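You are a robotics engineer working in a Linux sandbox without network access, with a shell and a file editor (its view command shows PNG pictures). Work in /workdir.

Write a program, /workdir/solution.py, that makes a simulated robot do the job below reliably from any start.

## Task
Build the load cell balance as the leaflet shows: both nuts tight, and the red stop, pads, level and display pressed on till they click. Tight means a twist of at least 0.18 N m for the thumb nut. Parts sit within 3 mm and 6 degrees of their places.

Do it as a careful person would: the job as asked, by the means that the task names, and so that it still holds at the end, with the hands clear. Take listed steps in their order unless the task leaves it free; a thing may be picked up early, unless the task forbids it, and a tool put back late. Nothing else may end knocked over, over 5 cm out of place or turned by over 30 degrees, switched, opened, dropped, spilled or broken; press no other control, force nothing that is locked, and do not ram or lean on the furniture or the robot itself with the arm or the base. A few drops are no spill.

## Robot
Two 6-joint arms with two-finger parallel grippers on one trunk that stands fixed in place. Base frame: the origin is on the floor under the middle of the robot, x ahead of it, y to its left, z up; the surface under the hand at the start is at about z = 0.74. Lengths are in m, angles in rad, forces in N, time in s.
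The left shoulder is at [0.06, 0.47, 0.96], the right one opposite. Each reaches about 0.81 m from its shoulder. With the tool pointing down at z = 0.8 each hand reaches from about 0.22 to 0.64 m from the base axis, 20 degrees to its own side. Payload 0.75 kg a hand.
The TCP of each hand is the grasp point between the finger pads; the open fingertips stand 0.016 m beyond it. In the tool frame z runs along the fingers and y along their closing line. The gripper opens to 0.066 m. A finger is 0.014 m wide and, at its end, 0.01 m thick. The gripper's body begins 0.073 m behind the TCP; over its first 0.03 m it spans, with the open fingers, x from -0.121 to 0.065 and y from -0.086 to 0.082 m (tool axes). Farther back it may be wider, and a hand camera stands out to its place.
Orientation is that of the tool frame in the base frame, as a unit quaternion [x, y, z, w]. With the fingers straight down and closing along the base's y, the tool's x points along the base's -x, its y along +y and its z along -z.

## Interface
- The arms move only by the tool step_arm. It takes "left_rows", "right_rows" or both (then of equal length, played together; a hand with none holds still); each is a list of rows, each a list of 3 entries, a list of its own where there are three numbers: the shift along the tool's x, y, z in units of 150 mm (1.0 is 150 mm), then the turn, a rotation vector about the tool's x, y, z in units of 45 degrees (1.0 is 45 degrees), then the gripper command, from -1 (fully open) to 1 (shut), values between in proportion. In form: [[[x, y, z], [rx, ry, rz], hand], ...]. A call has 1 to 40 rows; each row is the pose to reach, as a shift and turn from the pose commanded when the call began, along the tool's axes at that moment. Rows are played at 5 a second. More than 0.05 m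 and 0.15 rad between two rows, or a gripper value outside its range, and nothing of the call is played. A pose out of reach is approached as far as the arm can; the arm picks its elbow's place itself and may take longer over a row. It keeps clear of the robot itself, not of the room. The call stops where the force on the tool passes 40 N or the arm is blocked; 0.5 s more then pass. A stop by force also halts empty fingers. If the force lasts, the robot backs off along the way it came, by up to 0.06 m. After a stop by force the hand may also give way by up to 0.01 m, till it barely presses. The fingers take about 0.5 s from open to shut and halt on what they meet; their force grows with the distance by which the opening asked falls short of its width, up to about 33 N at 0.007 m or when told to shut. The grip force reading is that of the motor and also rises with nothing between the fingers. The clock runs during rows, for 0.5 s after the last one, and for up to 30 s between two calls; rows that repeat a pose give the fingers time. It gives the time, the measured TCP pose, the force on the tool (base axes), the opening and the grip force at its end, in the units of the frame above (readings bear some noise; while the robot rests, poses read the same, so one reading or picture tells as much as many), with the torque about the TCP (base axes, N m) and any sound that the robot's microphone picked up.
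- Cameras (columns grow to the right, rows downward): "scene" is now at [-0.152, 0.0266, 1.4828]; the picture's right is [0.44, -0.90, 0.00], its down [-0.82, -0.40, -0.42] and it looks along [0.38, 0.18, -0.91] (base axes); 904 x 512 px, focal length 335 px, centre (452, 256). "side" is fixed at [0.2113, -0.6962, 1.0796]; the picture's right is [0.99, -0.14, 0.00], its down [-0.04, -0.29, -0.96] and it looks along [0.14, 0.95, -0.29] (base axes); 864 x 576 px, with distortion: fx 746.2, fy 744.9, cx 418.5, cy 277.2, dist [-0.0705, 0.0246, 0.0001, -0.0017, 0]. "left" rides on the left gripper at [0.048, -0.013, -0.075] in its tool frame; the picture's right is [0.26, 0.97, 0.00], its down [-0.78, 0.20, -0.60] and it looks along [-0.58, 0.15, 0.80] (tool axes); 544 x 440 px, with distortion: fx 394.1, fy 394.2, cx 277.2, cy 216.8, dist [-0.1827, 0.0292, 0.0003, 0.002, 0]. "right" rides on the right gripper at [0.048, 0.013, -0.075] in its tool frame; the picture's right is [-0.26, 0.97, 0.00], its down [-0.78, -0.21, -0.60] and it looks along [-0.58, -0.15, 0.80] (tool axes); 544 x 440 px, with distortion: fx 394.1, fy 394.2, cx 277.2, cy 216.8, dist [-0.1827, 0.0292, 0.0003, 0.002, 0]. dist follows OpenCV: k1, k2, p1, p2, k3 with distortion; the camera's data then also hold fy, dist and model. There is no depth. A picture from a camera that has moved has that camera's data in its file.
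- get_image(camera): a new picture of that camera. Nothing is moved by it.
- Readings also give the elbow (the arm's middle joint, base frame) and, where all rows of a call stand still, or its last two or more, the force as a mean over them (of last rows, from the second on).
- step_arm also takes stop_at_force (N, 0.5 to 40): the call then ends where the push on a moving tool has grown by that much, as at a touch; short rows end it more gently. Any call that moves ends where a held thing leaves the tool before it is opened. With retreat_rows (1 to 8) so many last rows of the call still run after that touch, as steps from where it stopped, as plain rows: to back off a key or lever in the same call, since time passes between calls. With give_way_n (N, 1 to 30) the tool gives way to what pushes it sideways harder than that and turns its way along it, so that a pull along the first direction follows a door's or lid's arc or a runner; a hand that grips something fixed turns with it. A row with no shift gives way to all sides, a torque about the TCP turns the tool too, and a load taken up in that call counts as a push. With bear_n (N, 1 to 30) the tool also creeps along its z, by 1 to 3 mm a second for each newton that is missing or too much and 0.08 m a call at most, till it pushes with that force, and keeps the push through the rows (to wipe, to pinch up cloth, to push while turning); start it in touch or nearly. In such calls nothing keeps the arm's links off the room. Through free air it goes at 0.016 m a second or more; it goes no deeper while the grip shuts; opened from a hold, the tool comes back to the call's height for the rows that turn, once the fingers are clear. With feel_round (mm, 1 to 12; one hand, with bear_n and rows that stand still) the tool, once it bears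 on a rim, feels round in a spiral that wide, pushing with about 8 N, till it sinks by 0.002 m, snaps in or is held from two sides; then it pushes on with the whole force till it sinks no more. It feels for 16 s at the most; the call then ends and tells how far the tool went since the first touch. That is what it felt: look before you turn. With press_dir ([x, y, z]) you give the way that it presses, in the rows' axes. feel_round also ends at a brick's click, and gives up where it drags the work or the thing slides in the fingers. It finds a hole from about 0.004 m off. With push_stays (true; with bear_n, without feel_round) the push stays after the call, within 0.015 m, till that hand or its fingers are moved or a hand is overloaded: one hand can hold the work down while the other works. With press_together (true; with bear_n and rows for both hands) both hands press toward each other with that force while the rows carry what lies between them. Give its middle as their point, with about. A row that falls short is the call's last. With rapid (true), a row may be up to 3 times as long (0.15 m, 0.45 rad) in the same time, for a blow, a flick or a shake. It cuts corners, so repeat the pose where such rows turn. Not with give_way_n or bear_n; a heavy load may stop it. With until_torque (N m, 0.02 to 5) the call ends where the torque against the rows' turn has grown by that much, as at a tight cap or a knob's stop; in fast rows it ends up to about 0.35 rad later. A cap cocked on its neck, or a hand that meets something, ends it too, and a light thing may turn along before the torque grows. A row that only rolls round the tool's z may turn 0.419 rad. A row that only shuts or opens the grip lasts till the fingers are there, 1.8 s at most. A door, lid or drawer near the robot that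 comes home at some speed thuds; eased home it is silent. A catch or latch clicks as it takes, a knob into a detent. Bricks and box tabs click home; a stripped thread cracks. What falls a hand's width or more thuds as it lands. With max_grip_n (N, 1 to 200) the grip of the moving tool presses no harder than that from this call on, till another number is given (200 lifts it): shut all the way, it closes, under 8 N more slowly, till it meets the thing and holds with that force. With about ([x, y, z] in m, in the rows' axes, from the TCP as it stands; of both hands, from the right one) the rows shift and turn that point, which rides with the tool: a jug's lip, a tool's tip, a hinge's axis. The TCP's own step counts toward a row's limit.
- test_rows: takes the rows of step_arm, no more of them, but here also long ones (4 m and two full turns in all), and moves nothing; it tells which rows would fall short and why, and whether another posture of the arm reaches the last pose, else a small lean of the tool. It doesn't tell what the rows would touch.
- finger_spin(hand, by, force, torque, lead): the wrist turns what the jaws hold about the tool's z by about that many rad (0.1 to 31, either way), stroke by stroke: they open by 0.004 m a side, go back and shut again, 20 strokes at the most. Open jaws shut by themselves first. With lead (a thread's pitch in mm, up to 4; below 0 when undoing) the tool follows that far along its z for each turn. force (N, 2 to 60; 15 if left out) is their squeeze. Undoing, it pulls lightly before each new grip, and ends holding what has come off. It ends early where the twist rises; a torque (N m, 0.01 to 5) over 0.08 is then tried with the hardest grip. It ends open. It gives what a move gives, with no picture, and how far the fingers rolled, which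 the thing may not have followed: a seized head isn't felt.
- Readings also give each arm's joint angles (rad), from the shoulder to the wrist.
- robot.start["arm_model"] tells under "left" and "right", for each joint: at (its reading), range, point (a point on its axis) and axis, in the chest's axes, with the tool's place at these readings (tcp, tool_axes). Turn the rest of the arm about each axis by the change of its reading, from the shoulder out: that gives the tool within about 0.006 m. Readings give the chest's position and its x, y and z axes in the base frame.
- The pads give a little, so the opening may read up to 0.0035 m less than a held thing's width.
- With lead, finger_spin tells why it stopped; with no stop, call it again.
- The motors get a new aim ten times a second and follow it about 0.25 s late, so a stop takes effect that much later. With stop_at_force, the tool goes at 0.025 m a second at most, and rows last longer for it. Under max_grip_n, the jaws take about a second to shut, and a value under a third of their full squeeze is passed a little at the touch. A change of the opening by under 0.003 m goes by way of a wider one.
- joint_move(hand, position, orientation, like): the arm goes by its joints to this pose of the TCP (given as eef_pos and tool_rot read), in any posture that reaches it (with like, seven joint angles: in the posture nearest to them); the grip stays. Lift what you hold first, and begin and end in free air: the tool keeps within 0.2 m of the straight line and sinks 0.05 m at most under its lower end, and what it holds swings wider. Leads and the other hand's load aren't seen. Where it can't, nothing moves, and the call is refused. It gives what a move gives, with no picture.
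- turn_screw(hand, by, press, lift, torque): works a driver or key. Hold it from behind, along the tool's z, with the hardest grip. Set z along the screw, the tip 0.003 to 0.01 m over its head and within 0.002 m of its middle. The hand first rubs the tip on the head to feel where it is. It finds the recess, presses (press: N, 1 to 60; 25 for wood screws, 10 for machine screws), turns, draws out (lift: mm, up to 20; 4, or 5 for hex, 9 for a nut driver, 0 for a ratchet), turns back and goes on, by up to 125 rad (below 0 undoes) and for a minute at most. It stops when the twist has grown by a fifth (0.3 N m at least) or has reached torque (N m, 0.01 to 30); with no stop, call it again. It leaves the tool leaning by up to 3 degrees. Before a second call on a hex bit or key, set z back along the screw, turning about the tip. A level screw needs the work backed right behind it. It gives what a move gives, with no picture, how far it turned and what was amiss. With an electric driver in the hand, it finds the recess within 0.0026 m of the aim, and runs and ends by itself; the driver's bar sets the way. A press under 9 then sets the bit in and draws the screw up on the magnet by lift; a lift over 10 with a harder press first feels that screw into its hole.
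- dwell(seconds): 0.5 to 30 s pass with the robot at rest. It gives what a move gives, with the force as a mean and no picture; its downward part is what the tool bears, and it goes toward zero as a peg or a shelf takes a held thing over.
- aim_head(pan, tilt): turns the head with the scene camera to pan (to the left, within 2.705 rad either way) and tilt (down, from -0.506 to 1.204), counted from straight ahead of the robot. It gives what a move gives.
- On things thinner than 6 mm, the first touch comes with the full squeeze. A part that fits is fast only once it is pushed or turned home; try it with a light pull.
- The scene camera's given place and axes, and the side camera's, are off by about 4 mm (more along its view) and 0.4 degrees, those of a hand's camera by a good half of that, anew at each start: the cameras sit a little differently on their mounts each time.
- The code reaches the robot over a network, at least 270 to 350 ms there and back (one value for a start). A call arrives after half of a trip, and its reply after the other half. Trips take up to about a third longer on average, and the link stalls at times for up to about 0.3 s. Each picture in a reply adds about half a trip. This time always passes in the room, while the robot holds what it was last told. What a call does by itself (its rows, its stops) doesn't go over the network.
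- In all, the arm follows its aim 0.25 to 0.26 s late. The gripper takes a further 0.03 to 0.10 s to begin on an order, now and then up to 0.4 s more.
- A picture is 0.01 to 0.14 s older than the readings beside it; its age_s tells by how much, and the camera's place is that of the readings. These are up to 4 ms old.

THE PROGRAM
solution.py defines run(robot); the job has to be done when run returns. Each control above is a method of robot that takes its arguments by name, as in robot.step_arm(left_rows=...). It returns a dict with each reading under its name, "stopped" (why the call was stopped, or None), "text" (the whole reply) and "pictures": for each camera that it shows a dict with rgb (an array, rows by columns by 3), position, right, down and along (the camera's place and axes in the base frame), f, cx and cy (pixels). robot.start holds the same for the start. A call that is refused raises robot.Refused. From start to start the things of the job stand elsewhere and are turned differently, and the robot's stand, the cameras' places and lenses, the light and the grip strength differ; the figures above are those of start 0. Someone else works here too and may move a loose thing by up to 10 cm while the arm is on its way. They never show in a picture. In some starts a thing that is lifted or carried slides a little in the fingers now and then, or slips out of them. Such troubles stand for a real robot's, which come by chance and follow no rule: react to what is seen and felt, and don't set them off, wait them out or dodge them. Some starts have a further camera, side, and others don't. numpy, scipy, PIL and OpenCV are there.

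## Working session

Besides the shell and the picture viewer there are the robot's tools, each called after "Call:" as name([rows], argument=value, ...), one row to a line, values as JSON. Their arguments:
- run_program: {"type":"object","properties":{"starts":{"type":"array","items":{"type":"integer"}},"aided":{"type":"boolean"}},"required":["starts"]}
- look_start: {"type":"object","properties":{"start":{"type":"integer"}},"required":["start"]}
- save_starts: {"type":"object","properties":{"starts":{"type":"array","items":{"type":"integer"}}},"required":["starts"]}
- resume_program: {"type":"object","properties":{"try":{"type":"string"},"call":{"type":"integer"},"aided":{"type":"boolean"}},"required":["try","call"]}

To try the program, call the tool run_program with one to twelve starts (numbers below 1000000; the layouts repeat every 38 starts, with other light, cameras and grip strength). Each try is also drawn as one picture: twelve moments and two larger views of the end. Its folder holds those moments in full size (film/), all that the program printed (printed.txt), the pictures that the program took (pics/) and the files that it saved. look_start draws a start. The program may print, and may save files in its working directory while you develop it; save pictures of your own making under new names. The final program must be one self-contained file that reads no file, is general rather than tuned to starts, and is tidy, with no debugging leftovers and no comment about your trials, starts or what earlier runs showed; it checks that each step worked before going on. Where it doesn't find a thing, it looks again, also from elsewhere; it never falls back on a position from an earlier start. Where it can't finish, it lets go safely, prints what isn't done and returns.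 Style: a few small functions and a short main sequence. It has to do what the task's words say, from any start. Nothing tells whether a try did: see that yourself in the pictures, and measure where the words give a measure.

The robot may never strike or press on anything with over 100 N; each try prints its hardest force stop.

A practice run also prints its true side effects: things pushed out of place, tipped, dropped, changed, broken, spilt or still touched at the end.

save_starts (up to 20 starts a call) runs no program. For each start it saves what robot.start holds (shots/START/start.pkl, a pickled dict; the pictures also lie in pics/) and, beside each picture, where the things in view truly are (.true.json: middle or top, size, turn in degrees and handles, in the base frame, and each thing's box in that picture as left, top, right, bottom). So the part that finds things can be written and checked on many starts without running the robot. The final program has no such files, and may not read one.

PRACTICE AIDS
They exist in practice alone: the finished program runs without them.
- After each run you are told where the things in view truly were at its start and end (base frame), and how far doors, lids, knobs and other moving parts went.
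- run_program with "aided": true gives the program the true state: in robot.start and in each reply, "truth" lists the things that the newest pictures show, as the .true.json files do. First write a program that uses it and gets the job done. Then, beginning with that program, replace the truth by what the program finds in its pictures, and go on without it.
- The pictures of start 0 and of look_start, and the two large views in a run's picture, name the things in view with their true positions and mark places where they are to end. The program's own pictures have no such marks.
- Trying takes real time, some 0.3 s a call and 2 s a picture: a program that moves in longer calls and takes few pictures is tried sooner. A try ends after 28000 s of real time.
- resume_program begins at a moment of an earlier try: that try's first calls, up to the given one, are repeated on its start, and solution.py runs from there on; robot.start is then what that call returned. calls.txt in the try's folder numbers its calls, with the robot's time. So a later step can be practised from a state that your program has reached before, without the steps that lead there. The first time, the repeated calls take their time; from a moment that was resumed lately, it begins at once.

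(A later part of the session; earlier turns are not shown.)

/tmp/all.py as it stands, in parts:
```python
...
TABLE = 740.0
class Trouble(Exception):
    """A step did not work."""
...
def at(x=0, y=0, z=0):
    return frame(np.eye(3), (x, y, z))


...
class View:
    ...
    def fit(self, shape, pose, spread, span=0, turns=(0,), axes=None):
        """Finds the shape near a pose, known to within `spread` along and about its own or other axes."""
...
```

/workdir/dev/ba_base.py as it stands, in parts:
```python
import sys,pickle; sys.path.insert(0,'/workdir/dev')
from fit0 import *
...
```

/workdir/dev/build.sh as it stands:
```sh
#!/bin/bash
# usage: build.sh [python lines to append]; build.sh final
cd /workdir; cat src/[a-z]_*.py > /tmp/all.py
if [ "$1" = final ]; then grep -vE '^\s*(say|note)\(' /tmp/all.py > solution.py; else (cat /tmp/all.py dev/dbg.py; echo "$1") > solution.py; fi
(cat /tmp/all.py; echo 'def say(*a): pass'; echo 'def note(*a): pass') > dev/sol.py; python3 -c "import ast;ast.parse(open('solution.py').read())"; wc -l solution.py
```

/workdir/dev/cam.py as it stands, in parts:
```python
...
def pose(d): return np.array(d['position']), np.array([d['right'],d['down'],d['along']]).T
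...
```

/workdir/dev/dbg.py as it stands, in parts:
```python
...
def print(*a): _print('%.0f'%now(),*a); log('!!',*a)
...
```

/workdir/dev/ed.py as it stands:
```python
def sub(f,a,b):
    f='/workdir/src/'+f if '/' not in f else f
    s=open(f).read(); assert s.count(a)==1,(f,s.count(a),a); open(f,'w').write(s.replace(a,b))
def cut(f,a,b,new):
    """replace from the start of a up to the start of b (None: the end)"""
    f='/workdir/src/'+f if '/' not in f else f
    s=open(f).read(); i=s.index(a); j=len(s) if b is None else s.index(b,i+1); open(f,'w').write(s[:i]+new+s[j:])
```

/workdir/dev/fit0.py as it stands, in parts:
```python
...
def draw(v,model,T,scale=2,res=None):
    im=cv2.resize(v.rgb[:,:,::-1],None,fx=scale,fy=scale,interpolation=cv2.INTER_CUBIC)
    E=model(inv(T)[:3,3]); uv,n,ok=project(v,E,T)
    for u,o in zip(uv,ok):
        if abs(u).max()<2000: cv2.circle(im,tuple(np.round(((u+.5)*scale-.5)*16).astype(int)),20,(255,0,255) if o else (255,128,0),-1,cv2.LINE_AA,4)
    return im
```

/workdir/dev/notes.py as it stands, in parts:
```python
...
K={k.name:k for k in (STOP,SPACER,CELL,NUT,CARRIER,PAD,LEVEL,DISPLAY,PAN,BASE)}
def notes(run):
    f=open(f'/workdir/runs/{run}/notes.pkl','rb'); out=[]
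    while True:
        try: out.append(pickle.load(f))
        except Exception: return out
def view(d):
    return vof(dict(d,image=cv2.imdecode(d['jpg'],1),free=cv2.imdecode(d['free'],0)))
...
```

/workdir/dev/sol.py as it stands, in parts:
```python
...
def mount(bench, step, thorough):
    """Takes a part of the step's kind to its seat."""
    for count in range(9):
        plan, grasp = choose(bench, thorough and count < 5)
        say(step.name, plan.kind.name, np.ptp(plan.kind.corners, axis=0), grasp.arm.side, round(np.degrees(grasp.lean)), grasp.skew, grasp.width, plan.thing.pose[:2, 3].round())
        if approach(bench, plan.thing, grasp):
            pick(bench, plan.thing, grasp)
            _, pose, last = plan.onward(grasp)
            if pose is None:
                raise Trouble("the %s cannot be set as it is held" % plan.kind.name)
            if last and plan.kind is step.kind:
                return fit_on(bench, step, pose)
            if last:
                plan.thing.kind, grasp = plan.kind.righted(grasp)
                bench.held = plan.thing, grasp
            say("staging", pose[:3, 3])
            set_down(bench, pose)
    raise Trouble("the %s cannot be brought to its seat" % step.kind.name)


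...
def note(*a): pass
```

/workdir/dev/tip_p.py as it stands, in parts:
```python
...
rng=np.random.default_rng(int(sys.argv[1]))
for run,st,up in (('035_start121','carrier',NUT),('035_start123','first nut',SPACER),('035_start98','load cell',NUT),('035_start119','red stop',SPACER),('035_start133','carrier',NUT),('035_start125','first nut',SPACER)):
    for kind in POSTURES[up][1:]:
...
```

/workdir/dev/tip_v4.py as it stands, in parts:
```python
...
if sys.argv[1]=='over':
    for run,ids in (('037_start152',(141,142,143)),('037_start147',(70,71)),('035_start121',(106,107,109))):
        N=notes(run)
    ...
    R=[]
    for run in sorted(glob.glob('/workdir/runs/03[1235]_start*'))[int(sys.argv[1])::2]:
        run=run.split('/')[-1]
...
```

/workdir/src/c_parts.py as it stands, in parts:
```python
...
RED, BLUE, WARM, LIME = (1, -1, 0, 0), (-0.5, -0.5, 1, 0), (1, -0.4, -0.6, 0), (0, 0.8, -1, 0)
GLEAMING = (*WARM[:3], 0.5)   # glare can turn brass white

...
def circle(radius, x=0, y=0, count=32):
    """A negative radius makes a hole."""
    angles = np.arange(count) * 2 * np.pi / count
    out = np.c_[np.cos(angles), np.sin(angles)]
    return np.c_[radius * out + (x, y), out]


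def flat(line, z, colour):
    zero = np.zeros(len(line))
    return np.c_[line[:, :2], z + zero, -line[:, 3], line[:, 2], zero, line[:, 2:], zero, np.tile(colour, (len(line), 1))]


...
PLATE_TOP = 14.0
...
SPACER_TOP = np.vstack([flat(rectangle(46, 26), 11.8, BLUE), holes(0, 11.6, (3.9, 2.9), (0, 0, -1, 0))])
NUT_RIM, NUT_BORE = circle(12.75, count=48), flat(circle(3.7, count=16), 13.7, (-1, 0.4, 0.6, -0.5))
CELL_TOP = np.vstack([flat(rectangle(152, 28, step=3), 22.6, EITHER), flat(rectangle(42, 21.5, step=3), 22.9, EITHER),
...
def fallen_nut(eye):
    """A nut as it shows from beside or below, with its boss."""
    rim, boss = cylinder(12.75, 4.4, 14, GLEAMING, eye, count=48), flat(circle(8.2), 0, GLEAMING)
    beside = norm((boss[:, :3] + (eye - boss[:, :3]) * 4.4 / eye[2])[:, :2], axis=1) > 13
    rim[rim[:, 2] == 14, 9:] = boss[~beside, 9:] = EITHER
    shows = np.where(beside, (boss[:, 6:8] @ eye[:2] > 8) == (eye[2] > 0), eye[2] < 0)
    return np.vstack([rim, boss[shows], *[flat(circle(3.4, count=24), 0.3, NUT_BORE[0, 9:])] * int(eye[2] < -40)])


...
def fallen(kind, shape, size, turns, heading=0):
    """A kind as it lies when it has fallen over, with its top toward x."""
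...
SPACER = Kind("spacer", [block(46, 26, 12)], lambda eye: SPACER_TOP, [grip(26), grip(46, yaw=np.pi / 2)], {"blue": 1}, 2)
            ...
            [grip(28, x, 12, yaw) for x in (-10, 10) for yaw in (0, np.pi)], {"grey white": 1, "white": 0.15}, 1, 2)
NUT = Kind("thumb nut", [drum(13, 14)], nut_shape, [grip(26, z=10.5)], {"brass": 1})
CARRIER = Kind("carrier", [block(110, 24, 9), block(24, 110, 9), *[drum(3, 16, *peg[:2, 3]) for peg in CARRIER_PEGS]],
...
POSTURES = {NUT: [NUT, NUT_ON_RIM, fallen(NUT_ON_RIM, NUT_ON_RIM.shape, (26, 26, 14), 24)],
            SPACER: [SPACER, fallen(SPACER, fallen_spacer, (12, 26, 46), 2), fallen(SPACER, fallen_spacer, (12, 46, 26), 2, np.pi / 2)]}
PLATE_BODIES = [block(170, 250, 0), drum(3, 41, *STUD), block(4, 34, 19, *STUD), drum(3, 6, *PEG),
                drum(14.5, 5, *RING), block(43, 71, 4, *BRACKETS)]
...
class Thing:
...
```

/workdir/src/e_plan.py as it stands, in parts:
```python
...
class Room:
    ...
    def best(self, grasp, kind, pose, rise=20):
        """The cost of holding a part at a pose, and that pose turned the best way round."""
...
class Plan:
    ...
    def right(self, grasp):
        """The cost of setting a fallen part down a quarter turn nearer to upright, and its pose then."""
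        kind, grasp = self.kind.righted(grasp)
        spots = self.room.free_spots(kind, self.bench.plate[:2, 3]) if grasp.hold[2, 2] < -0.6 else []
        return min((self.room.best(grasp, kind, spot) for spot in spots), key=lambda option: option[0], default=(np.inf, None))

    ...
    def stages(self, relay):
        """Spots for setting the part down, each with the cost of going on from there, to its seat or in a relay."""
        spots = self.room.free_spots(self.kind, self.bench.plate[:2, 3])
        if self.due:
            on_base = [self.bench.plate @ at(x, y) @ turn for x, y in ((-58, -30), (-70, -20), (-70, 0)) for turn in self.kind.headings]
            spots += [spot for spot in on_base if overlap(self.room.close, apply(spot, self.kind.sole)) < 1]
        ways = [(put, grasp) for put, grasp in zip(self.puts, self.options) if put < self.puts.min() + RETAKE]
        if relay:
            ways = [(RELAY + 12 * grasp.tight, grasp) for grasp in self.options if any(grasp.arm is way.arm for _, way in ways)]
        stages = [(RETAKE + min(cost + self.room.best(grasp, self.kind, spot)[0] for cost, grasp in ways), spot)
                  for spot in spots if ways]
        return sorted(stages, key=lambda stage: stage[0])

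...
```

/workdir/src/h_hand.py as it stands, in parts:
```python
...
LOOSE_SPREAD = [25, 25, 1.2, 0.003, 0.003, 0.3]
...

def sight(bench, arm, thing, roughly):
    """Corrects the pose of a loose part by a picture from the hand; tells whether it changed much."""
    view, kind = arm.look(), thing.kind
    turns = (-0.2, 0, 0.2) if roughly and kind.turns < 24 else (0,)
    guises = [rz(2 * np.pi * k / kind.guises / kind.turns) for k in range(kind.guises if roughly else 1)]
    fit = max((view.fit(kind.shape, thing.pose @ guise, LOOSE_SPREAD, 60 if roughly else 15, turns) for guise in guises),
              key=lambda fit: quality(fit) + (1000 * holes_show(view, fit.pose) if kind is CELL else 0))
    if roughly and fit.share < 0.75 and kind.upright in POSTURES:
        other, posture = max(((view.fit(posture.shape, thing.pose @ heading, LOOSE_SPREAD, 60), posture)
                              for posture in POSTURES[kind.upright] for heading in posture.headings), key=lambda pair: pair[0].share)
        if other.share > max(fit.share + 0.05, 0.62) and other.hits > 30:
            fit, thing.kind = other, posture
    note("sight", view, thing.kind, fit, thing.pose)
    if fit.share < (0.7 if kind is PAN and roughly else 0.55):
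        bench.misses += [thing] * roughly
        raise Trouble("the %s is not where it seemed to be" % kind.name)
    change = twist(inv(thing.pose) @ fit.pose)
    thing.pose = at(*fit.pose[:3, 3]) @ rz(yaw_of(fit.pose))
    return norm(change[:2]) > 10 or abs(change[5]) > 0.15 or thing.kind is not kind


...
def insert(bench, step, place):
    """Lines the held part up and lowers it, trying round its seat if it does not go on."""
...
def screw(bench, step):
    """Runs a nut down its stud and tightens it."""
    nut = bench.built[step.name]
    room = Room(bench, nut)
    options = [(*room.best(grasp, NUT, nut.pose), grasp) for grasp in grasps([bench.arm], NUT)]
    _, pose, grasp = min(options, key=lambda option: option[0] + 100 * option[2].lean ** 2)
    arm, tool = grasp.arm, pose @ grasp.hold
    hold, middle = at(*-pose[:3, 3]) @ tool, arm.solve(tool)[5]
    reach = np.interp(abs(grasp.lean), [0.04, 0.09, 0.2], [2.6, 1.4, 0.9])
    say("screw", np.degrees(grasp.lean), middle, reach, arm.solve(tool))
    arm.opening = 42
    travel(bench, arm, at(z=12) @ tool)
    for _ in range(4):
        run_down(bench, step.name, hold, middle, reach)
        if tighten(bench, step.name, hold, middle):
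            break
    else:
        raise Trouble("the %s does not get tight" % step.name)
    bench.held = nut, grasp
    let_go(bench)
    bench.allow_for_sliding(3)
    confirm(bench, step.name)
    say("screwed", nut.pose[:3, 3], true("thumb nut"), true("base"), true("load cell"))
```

```bash
cd /workdir; cat > /tmp/e6.py <<'EOF'
import sys; sys.path.insert(0,'/workdir/dev')
from ed import *
cut('h_hand.py','    if roughly and fit.share < 0.75','    note("sight"','''    if roughly and fit.share < 0.82 and kind.upright in POSTURES:
        fit, thing.kind = posture(view, thing, fit)
''')
sub('h_hand.py','''def sight(bench''','''def posture(view, thing, fit):
    """Which way up a part lies that fits poorly.  An upright nut's outline half fits one upside down."""
    ground = at(*thing.pose[:2, 3], TABLE + PLATE_TOP * (thing.pose[2, 3] > TABLE + PLATE_TOP / 2))
    fits = [(view.fit(kind.shape, ground @ heading, LOOSE_SPREAD, 60), kind)
            for kind in POSTURES[thing.kind.upright] for heading in kind.headings]
    good = [(other, kind) for other, kind in fits if other.share > 0.62 and other.hits > 30]
    return max([(fit, thing.kind), *good], key=lambda option: option[0].share - 0.2 * (option[1] is NUT))


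def sight(bench''')
sub('h_hand.py','''    arm, tool = grasp.arm, pose @ grasp.hold
    hold, middle''','''    if pose is None:
        raise Trouble("there is no room to turn the %s" % step.name)
    arm, tool = grasp.arm, pose @ grasp.hold
    hold, middle''')
sub('c_parts.py','''    return np.vstack([rim, boss[shows], *[flat(circle(3.4, count=24), 0.3, NUT_BORE[0, 9:])] * int(eye[2] < -40)])''',
'''    bore = flat(circle(3.4, count=24), 0.3, BORE)
    return np.vstack([rim, boss[shows], bore] if eye[2] < -40 else [rim, boss[shows]])''')
sub('c_parts.py','13.7, (-1, 0.4, 0.6, -0.5))','13.7, BORE)')
sub('c_parts.py','''GLEAMING = (*WARM[:3], 0.5)   # glare can turn brass white''','''GLEAMING, BORE = (1, -0.4, -0.6, 0.5), (-1, 0.4, 0.6, -0.5)   # glare can turn brass white''')
EOF
python3 /tmp/e6.py; dev/build.sh >/dev/null; cat > dev/tip_v5.py <<'EOF'
from notes import *
import glob,types
def go(d,kind):
    v=view(d); t=Thing(kind,d['prior'].copy()); b=types.SimpleNamespace(misses=[]); a=types.SimpleNamespace(look=lambda:v)
    try: ch=sight(b,a,t,True)
    except Trouble: return 'trouble',None
    return POSTURES[kind.upright].index(t.kind),bool(ch)
if sys.argv[1]=='over':
    for run,ids in (('037_start152',(77,78,79,80,81,83,141,142)),('037_start147',(70,71)),('035_start121',(105,106,107,108,109,110,112)),('036_start146',(38,64,65)),('036_start150',(64,65,72)),('031_start108',(78,80))):
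        N=notes(run); print(run,[(i,go(N[i],K[N[i]['kind']])[0]) for i in ids],flush=True)
    N=notes('037_start152'); print([(i,go(N[i],POSTURES[NUT][2])[0]) for i in (79,81,141,86,87)])
    print([(i,d['share'].round(2),go(d,SPACER)[0]) for i,d in enumerate(N) if 36<i<50 and d['tag']=='sight' and d['kind']=='spacer'])
else:
    n=0
    for run in sorted(glob.glob('/workdir/runs/03[1235]_start*')):
        run=run.split('/')[-1]; N=notes(run)
        for i,d in enumerate(N):
            if d['tag']=='sight' and d['kind'] in('thumb nut','spacer') and 0.5<d['share']<0.83 and N[i-1]['tag']!='sight':
                r=go(d,K[d['kind']]); n+=1
                if r!=(0,False): print(run,i,d['kind'],'%.2f'%d['share'],r,flush=True)
    print(n,'checked')
EOF
(timeout 240 dev/py dev/tip_v5.py up > /tmp/a0 &  timeout 240 dev/py dev/tip_v5.py over; wait; cat /tmp/a0) 2>&1 | sed 's/np.float64//g'
```

```text
037_start152 [(77, 1), (78, 2), (79, 2), (80, 2), (81, 2), (83, 1), (141, 2), (142, 2)]
037_start147 [(70, 2), (71, 2)]
035_start121 [(105, 'trouble'), (106, 2), (107, 2), (108, 'trouble'), (109, 2), (110, 'trouble'), (112, 'trouble')]
036_start146 [(38, 1), (64, 1), (65, 1)]
036_start150 [(64, 1), (65, 1), (72, 1)]
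031_start108 [(78, 1), (80, 1)]
[(79, 2), (81, 2), (141, 2), (86, 0), (87, 0)]
[(47, (0.15), 'trouble'), (48, (0.14), 'trouble'), (49, (0.15), 'trouble')]
032_start112 91 thumb nut 0.78 (0, True)
032_start113 99 thumb nut 0.80 (0, True)
033_start128 93 thumb nut 0.80 (0, True)
14 checked
```

```bash
cd /workdir; awk '/kept red stop/{f=1} /kept first spacer/{f=0} f' runs/037_start152/log.txt | grep "sight\|first spacer\|found spacer\|staging" | cut -c1-90 | head -24; dev/py dev/notes.py 0 37/152:47,48,49; dev/build.sh final; grep -n "say(\|note(\|true(" solution.py; awk 'length>135' solution.py | wc -l; python3 -m pyflakes solution.py 2>&1 | head
```

```text
  first spacer spacer [46. 26. 12.] left 15 0 46 [438.  -8.]
  [47] sight 0.15 17 [-23.7  -9.7  -0. ] [   0.   -0. -500.]
!! first spacer: the spacer is not where it seemed to be
  found spacer 0.93 [276. 295. 740.] 60
  found spacer 0.51 [438.  -5. 740.] 24
  first spacer spacer [46. 26. 12.] left 15 0 46 [438.  -5.]
  [48] sight 0.14 13 [-23.3  16.2  -0.1] [  -0.   -0. -220.]
!! first spacer: the spacer is not where it seemed to be
  found spacer 0.92 [276. 295. 740.] 60
  found spacer 0.31 [438.  -8. 740.] 24
  first spacer spacer [46. 26. 12.] left 15 0 46 [438.  -8.]
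  [49] sight 0.15 17 [-16.3   1.7  -0.1] [  -0.   -0. -323.]
!! first spacer: the spacer is not where it seemed to be
  found spacer 0.93 [276. 295. 740.] 60
  found spacer 0.27 [300. 556. 740.] 168
  first spacer spacer [46. 26. 12.] left 5 0 46 [276. 295.]
  [50] sight 0.76 62 [ 1.7 -2.5  0.1] [  0.   0. -10.]
  first spacer spacer [46. 26. 12.] left 0 0 26 [300. 556.]
  [51] sight 0.35 40 [ 0.8 -7.8 -0. ] [ -0.   0. 309.]
!! first spacer: the spacer is not where it seemed to be
  found spacer 0.92 [285. 298. 740.] 150
  found spacer 0.2 [405. -23. 740.] 24
  first spacer spacer [46. 26. 12.] left -8 0 46 [285. 298.]
  [52] sight 0.79 65 [4.1 6.7 1. ] [  -1.    1. 1565.]
1552 solution.py
2
python3.13: No module named pyflakes
```

View /tmp/n.png

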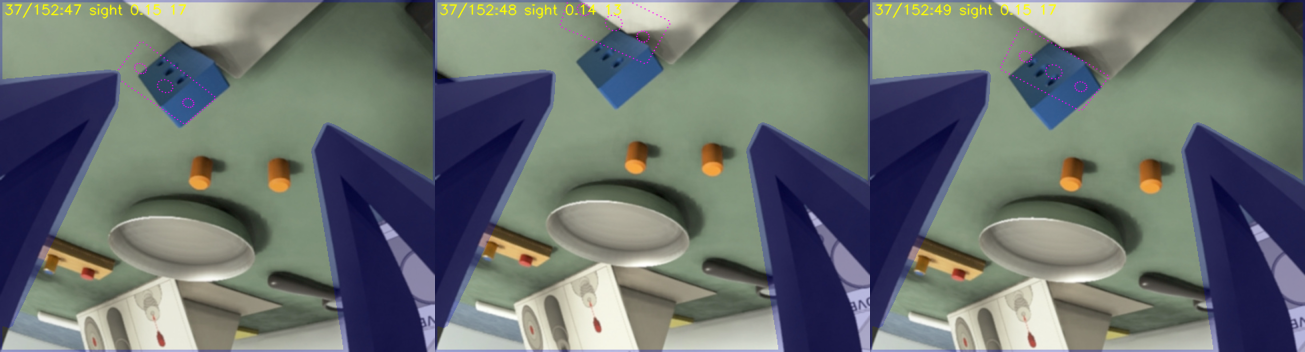

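```bash
cd /workdir; sed -i 's/ground @ heading, LOOSE_SPREAD, 60), kind)/ground @ heading, LOOSE_SPREAD, 102), kind)/' src/h_hand.py; dev/build.sh >/dev/null; (timeout 200 dev/py dev/tip_v5.py up > /tmp/a0 &  timeout 200 dev/py dev/tip_v5.py over; wait; cat /tmp/a0) 2>&1 | sed 's/np.float64//g'; dev/build.sh final; cp -r src dev/src_038; cp solution.py dev/final_038.py; awk 'length>135 {print FILENAME": "FNR": "length}' solution.py; grep -n "#" solution.py | grep -v "# ----" | cut -c1-150 | head -50
```

```text
037_start152 [(77, 1), (78, 2), (79, 2), (80, 2), (81, 2), (83, 1), (141, 2), (142, 2)]
037_start147 [(70, 2), (71, 2)]
035_start121 [(105, 'trouble'), (106, 2), (107, 2), (108, 'trouble'), (109, 2), (110, 'trouble'), (112, 'trouble')]
036_start146 [(38, 1), (64, 1), (65, 1)]
036_start150 [(64, 1), (65, 1), (72, 1)]
031_start108 [(78, 1), (80, 1)]
[(79, 2), (81, 2), (141, 2), (86, 0), (87, 0)]
[(47, (0.15), 'trouble'), (48, (0.14), 'trouble'), (49, (0.15), 'trouble')]
032_start112 91 thumb nut 0.78 (0, True)
032_start113 99 thumb nut 0.80 (0, True)
033_start128 93 thumb nut 0.80 (0, True)
14 checked
1552 solution.py
solution.py: 424: 136
solution.py: 803: 136
196:    hits: int               # the outline's visible points that lie on an edge
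197:    misses: int             # and those that do not
198:    sharpness: np.ndarray   # inverse covariance of the pose, by the picture alone
210:# An edge point is a row: place, direction, outward direction, and the mix of R, G, B that is
211:# greater inside than outside; after it, above 0 where brighter will also do, below 0 where darker will.
215:GLEAMING, BORE = (1, -0.4, -0.6, 0.5), (-1, 0.4, 0.6, -0.5)   # glare can turn brass white
320:    bodies: list        # convex bodies that hold it
321:    shape: object       # eye -> edge points
323:    paint: dict         # colours -> the share of its footprint that they cover from afar
324:    turns: int = 24     # how many ways round it fits
325:    guises: int = 1     # how many more ways round it looks alike from afar
327:    fall: np.ndarray = None   # the turn by which it fell from that
453:REACH = 770.0        # along the bench, from the shoulder
454:STAND = 232.0        # nearer than this, the arms shun the robot's own stand
455:STRAIGHTEST = 0.2    # the least bend of the elbow
456:STIFFNESS = np.array([200, 250, 300, 100, 150, 10])   # N m for each rad that a joint trails its command
458:LAG = np.array([[-2.3, -10, -13, -2.5, -3.5, -2.5], [2.3, -6, -1, 1.2, 3.5, 3]]) / 1000   # command less angle, each way
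461:WIGGLE = np.array([0, 0, 0, 0, 0, 0.008])   # keeps fine commands out of the controller's dead band
489:        self.error = np.zeros(18)   # of the joints, the camera's mount and the shoulder's pose
579:            self.command = self.command - (lag - self.lag).sum(0)   # more than friction: the command has drifted
668:PINCH = np.array([1.5, 0, 10])   # the point between the pads that is set on a grip
670:STEEP_BACK = np.radians(-35)     # a lean that only serves to right a fallen part
672:RETAKE = 2.5                     # the cost of setting a part down and taking it anew
673:RELAY = 30.0                     # and of taking it there by a grasp that cannot seat it either
695:    hold: np.ndarray   # the tool's pose in the part's frame
698:    skew: float = 0    # of the fingers to the part's sides, before they shut
875:        arm.rest()   # a stop of the other arm may have shifted this one's command
1030:        self.held = None    # a loose thing and its grasp
1032:        self.arm = None     # the arm that worked last
1033:        self.misses = []    # things that were not where they seemed to be
1034:        self.snags = []     # poses of a tool at which taking a part failed
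1451:    host: str           # the part that it goes on
1452:    place: np.ndarray   # its pose on that part
1453:    depth: float        # how far above its seat it first touches
1457:TIGHT = 0.18   # N m
```

```bash
cd /workdir; cat > dev/t.py <<'EOF'
from notes import *
N=notes('037_start152'); d=N[47]; v=view(d); print([(np.round(t['centre'],3),t['yaw']) for t in d['truth'] if 'spacer' in t['name']], d['prior'][:3,3])
c=min((t for t in d['truth'] if 'spacer' in t['name']),key=lambda t:abs(t['centre'][0]-0.43))['centre']
for P in (at(*d['prior'][:3,3]),at(c[0]*1000,c[1]*1000,740)):
  for k in POSTURES[SPACER][1:]:
    F=[v.fit(k.shape,P@h,LOOSE_SPREAD,102) for h in k.headings]; print([(round(f.share,2),*f.pose[:2,3].round()) for f in F])
EOF
dev/py dev/t.py | sed 's/np.float64//g'
```

```text
[] [438.  -8. 740.]Traceback (most recent call last):
  File "/workdir/dev/t.py", line 3, in <module>
    c=min((t for t in d['truth'] if 'spacer' in t['name']),key=lambda t:abs(t['centre'][0]-0.43))['centre']
      ~~~^^^^^^^^^^^^^^^^^^^^^^^^^^^^^^^^^^^^^^^^^^^^^^^^^^^^^^^^^^^^^^^^^^^^^^^^^^^^^^^^^^^^^^^^
ValueError: min() iterable argument is empty
```

```bash
cd /workdir; cat > dev/t.py <<'EOF'
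from notes import *
N=notes('037_start152'); d=N[47]; v=view(d); k=POSTURES[SPACER][1]; ims=[]
print([ (t['centre'],t['yaw']) for n in N[44:47] for t in n['truth'] if 'spacer' in t['name']])
for P in (at(*d['prior'][:3,3]),at(425,-12,740)):
    F=[v.fit(k.shape,P@h,LOOSE_SPREAD,102) for h in k.headings]; print([(round(f.share,2),*f.pose[:2,3].round()) for f in F])
    f=max(F,key=lambda f:f.share); ims.append(draw(v,[(k.shape,f.pose)],crop=(np.array([230,110]),220)))
cv2.imwrite('/tmp/n.png',np.hstack(ims))
EOF
dev/py dev/t.py | sed 's/np.float64//g'
```

```text
[]
[((0.22), (424.0), (-4.0)), ((0.16), (440.0), (-36.0)), ((0.24), (435.0), (-13.0)), ((0.26), (425.0), (-12.0)), ((0.15), (426.0), (-7.0)), ((0.13), (423.0), (-3.0))]
[((0.23), (424.0), (-1.0)), ((0.16), (440.0), (-36.0)), ((0.26), (428.0), (-10.0)), ((0.27), (425.0), (-12.0)), ((0.2), (428.0), (-7.0)), ((0.16), (421.0), (-10.0))]
```

View /tmp/n.png

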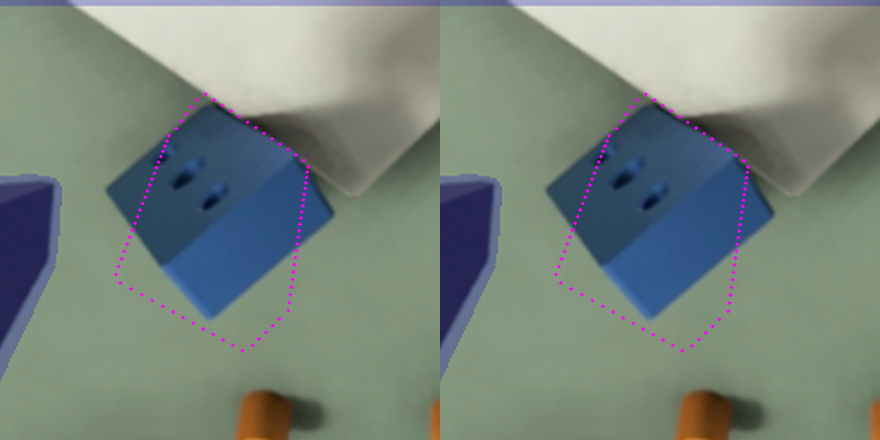

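```bash
cd /workdir; cat > /tmp/e7.py <<'EOF'
import sys; sys.path.insert(0,'/workdir/dev')
from ed import *
sub('h_hand.py','LOOSE_SPREAD, 102)','LOOSE_SPREAD, 90)')
sub('c_parts.py','''fallen(SPACER, fallen_spacer, (12, 26, 46), 2), fallen(''','''fallen(SPACER, fallen_spacer, (12, 26, 46), 2),
                     fallen(''')
sub('e_plan.py','''        return min((self.room.best(grasp, kind, spot) for spot in spots), key=lambda option: option[0], default=(np.inf, None))''',
'''        options = [self.room.best(grasp, kind, spot) for spot in spots]
        return min(options, key=lambda option: option[0], default=(np.inf, None))''')
sub('e_plan.py','''            spots += [spot for spot in on_base''','''            spots += [spot for spot in on_base''')
sub('e_plan.py','''            on_base = [self.bench.plate @ at(x, y) @ turn for x, y in ((-58, -30), (-70, -20), (-70, 0)) for turn in self.kind.headings]''',
'''            on_base = [self.bench.plate @ at(x, y) @ turn
                       for x, y in ((-58, -30), (-70, -20), (-70, 0)) for turn in self.kind.headings]''')
EOF
python3 /tmp/e7.py; dev/build.sh >/dev/null; timeout 100 dev/py dev/tip_p.py 1 | head -4; dev/build.sh final; rm -rf dev/src_038; cp -r src dev/src_038; cp solution.py dev/final_038.py; python3 -c "import solution"; md5sum solution.py
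```

```text
035_start121 thumb nut [14. 26. 26.] [488. 155. 754.] l0/26s l-35/26R(45) UP 2s
035_start121 thumb nut [14. 26. 26.] [474. 153. 754.] NONE 0s
035_start121 thumb nut [26. 26. 14.] [465. 228. 740.] l-35/26R(45) l5/26s r45/26R(35) UP 3s
035_start121 thumb nut [26. 26. 14.] [425. 223. 740.] l-35/26R(45) l5/26s r45/26R(35) UP 3s
1555 solution.py
1596f65b5a7deb82a6ab570e080899f6  solution.py
Traceback (most recent call last):
  File "/workdir/dev/tip_p.py", line 28, in <module>
    print(run,kind.name,np.ptp(kind.corners,axis=0),pose[:3,3].round(),*sim(b,t),'%.0fs'%(time.time()-t0),flush=True)
    ~~~~~^^^^^^^^^^^^^^^^^^^^^^^^^^^^^^^^^^^^^^^^^^^^^^^^^^^^^^^^^^^^^^^^^^^^^^^^^^^^^^^^^^^^^^^^^^^^^^^^^^^^^^^^^^^^
BrokenPipeError: [Errno 32] Broken pipe
Exception ignored on flushing sys.stdout:
BrokenPipeError: [Errno 32] Broken pipe
```

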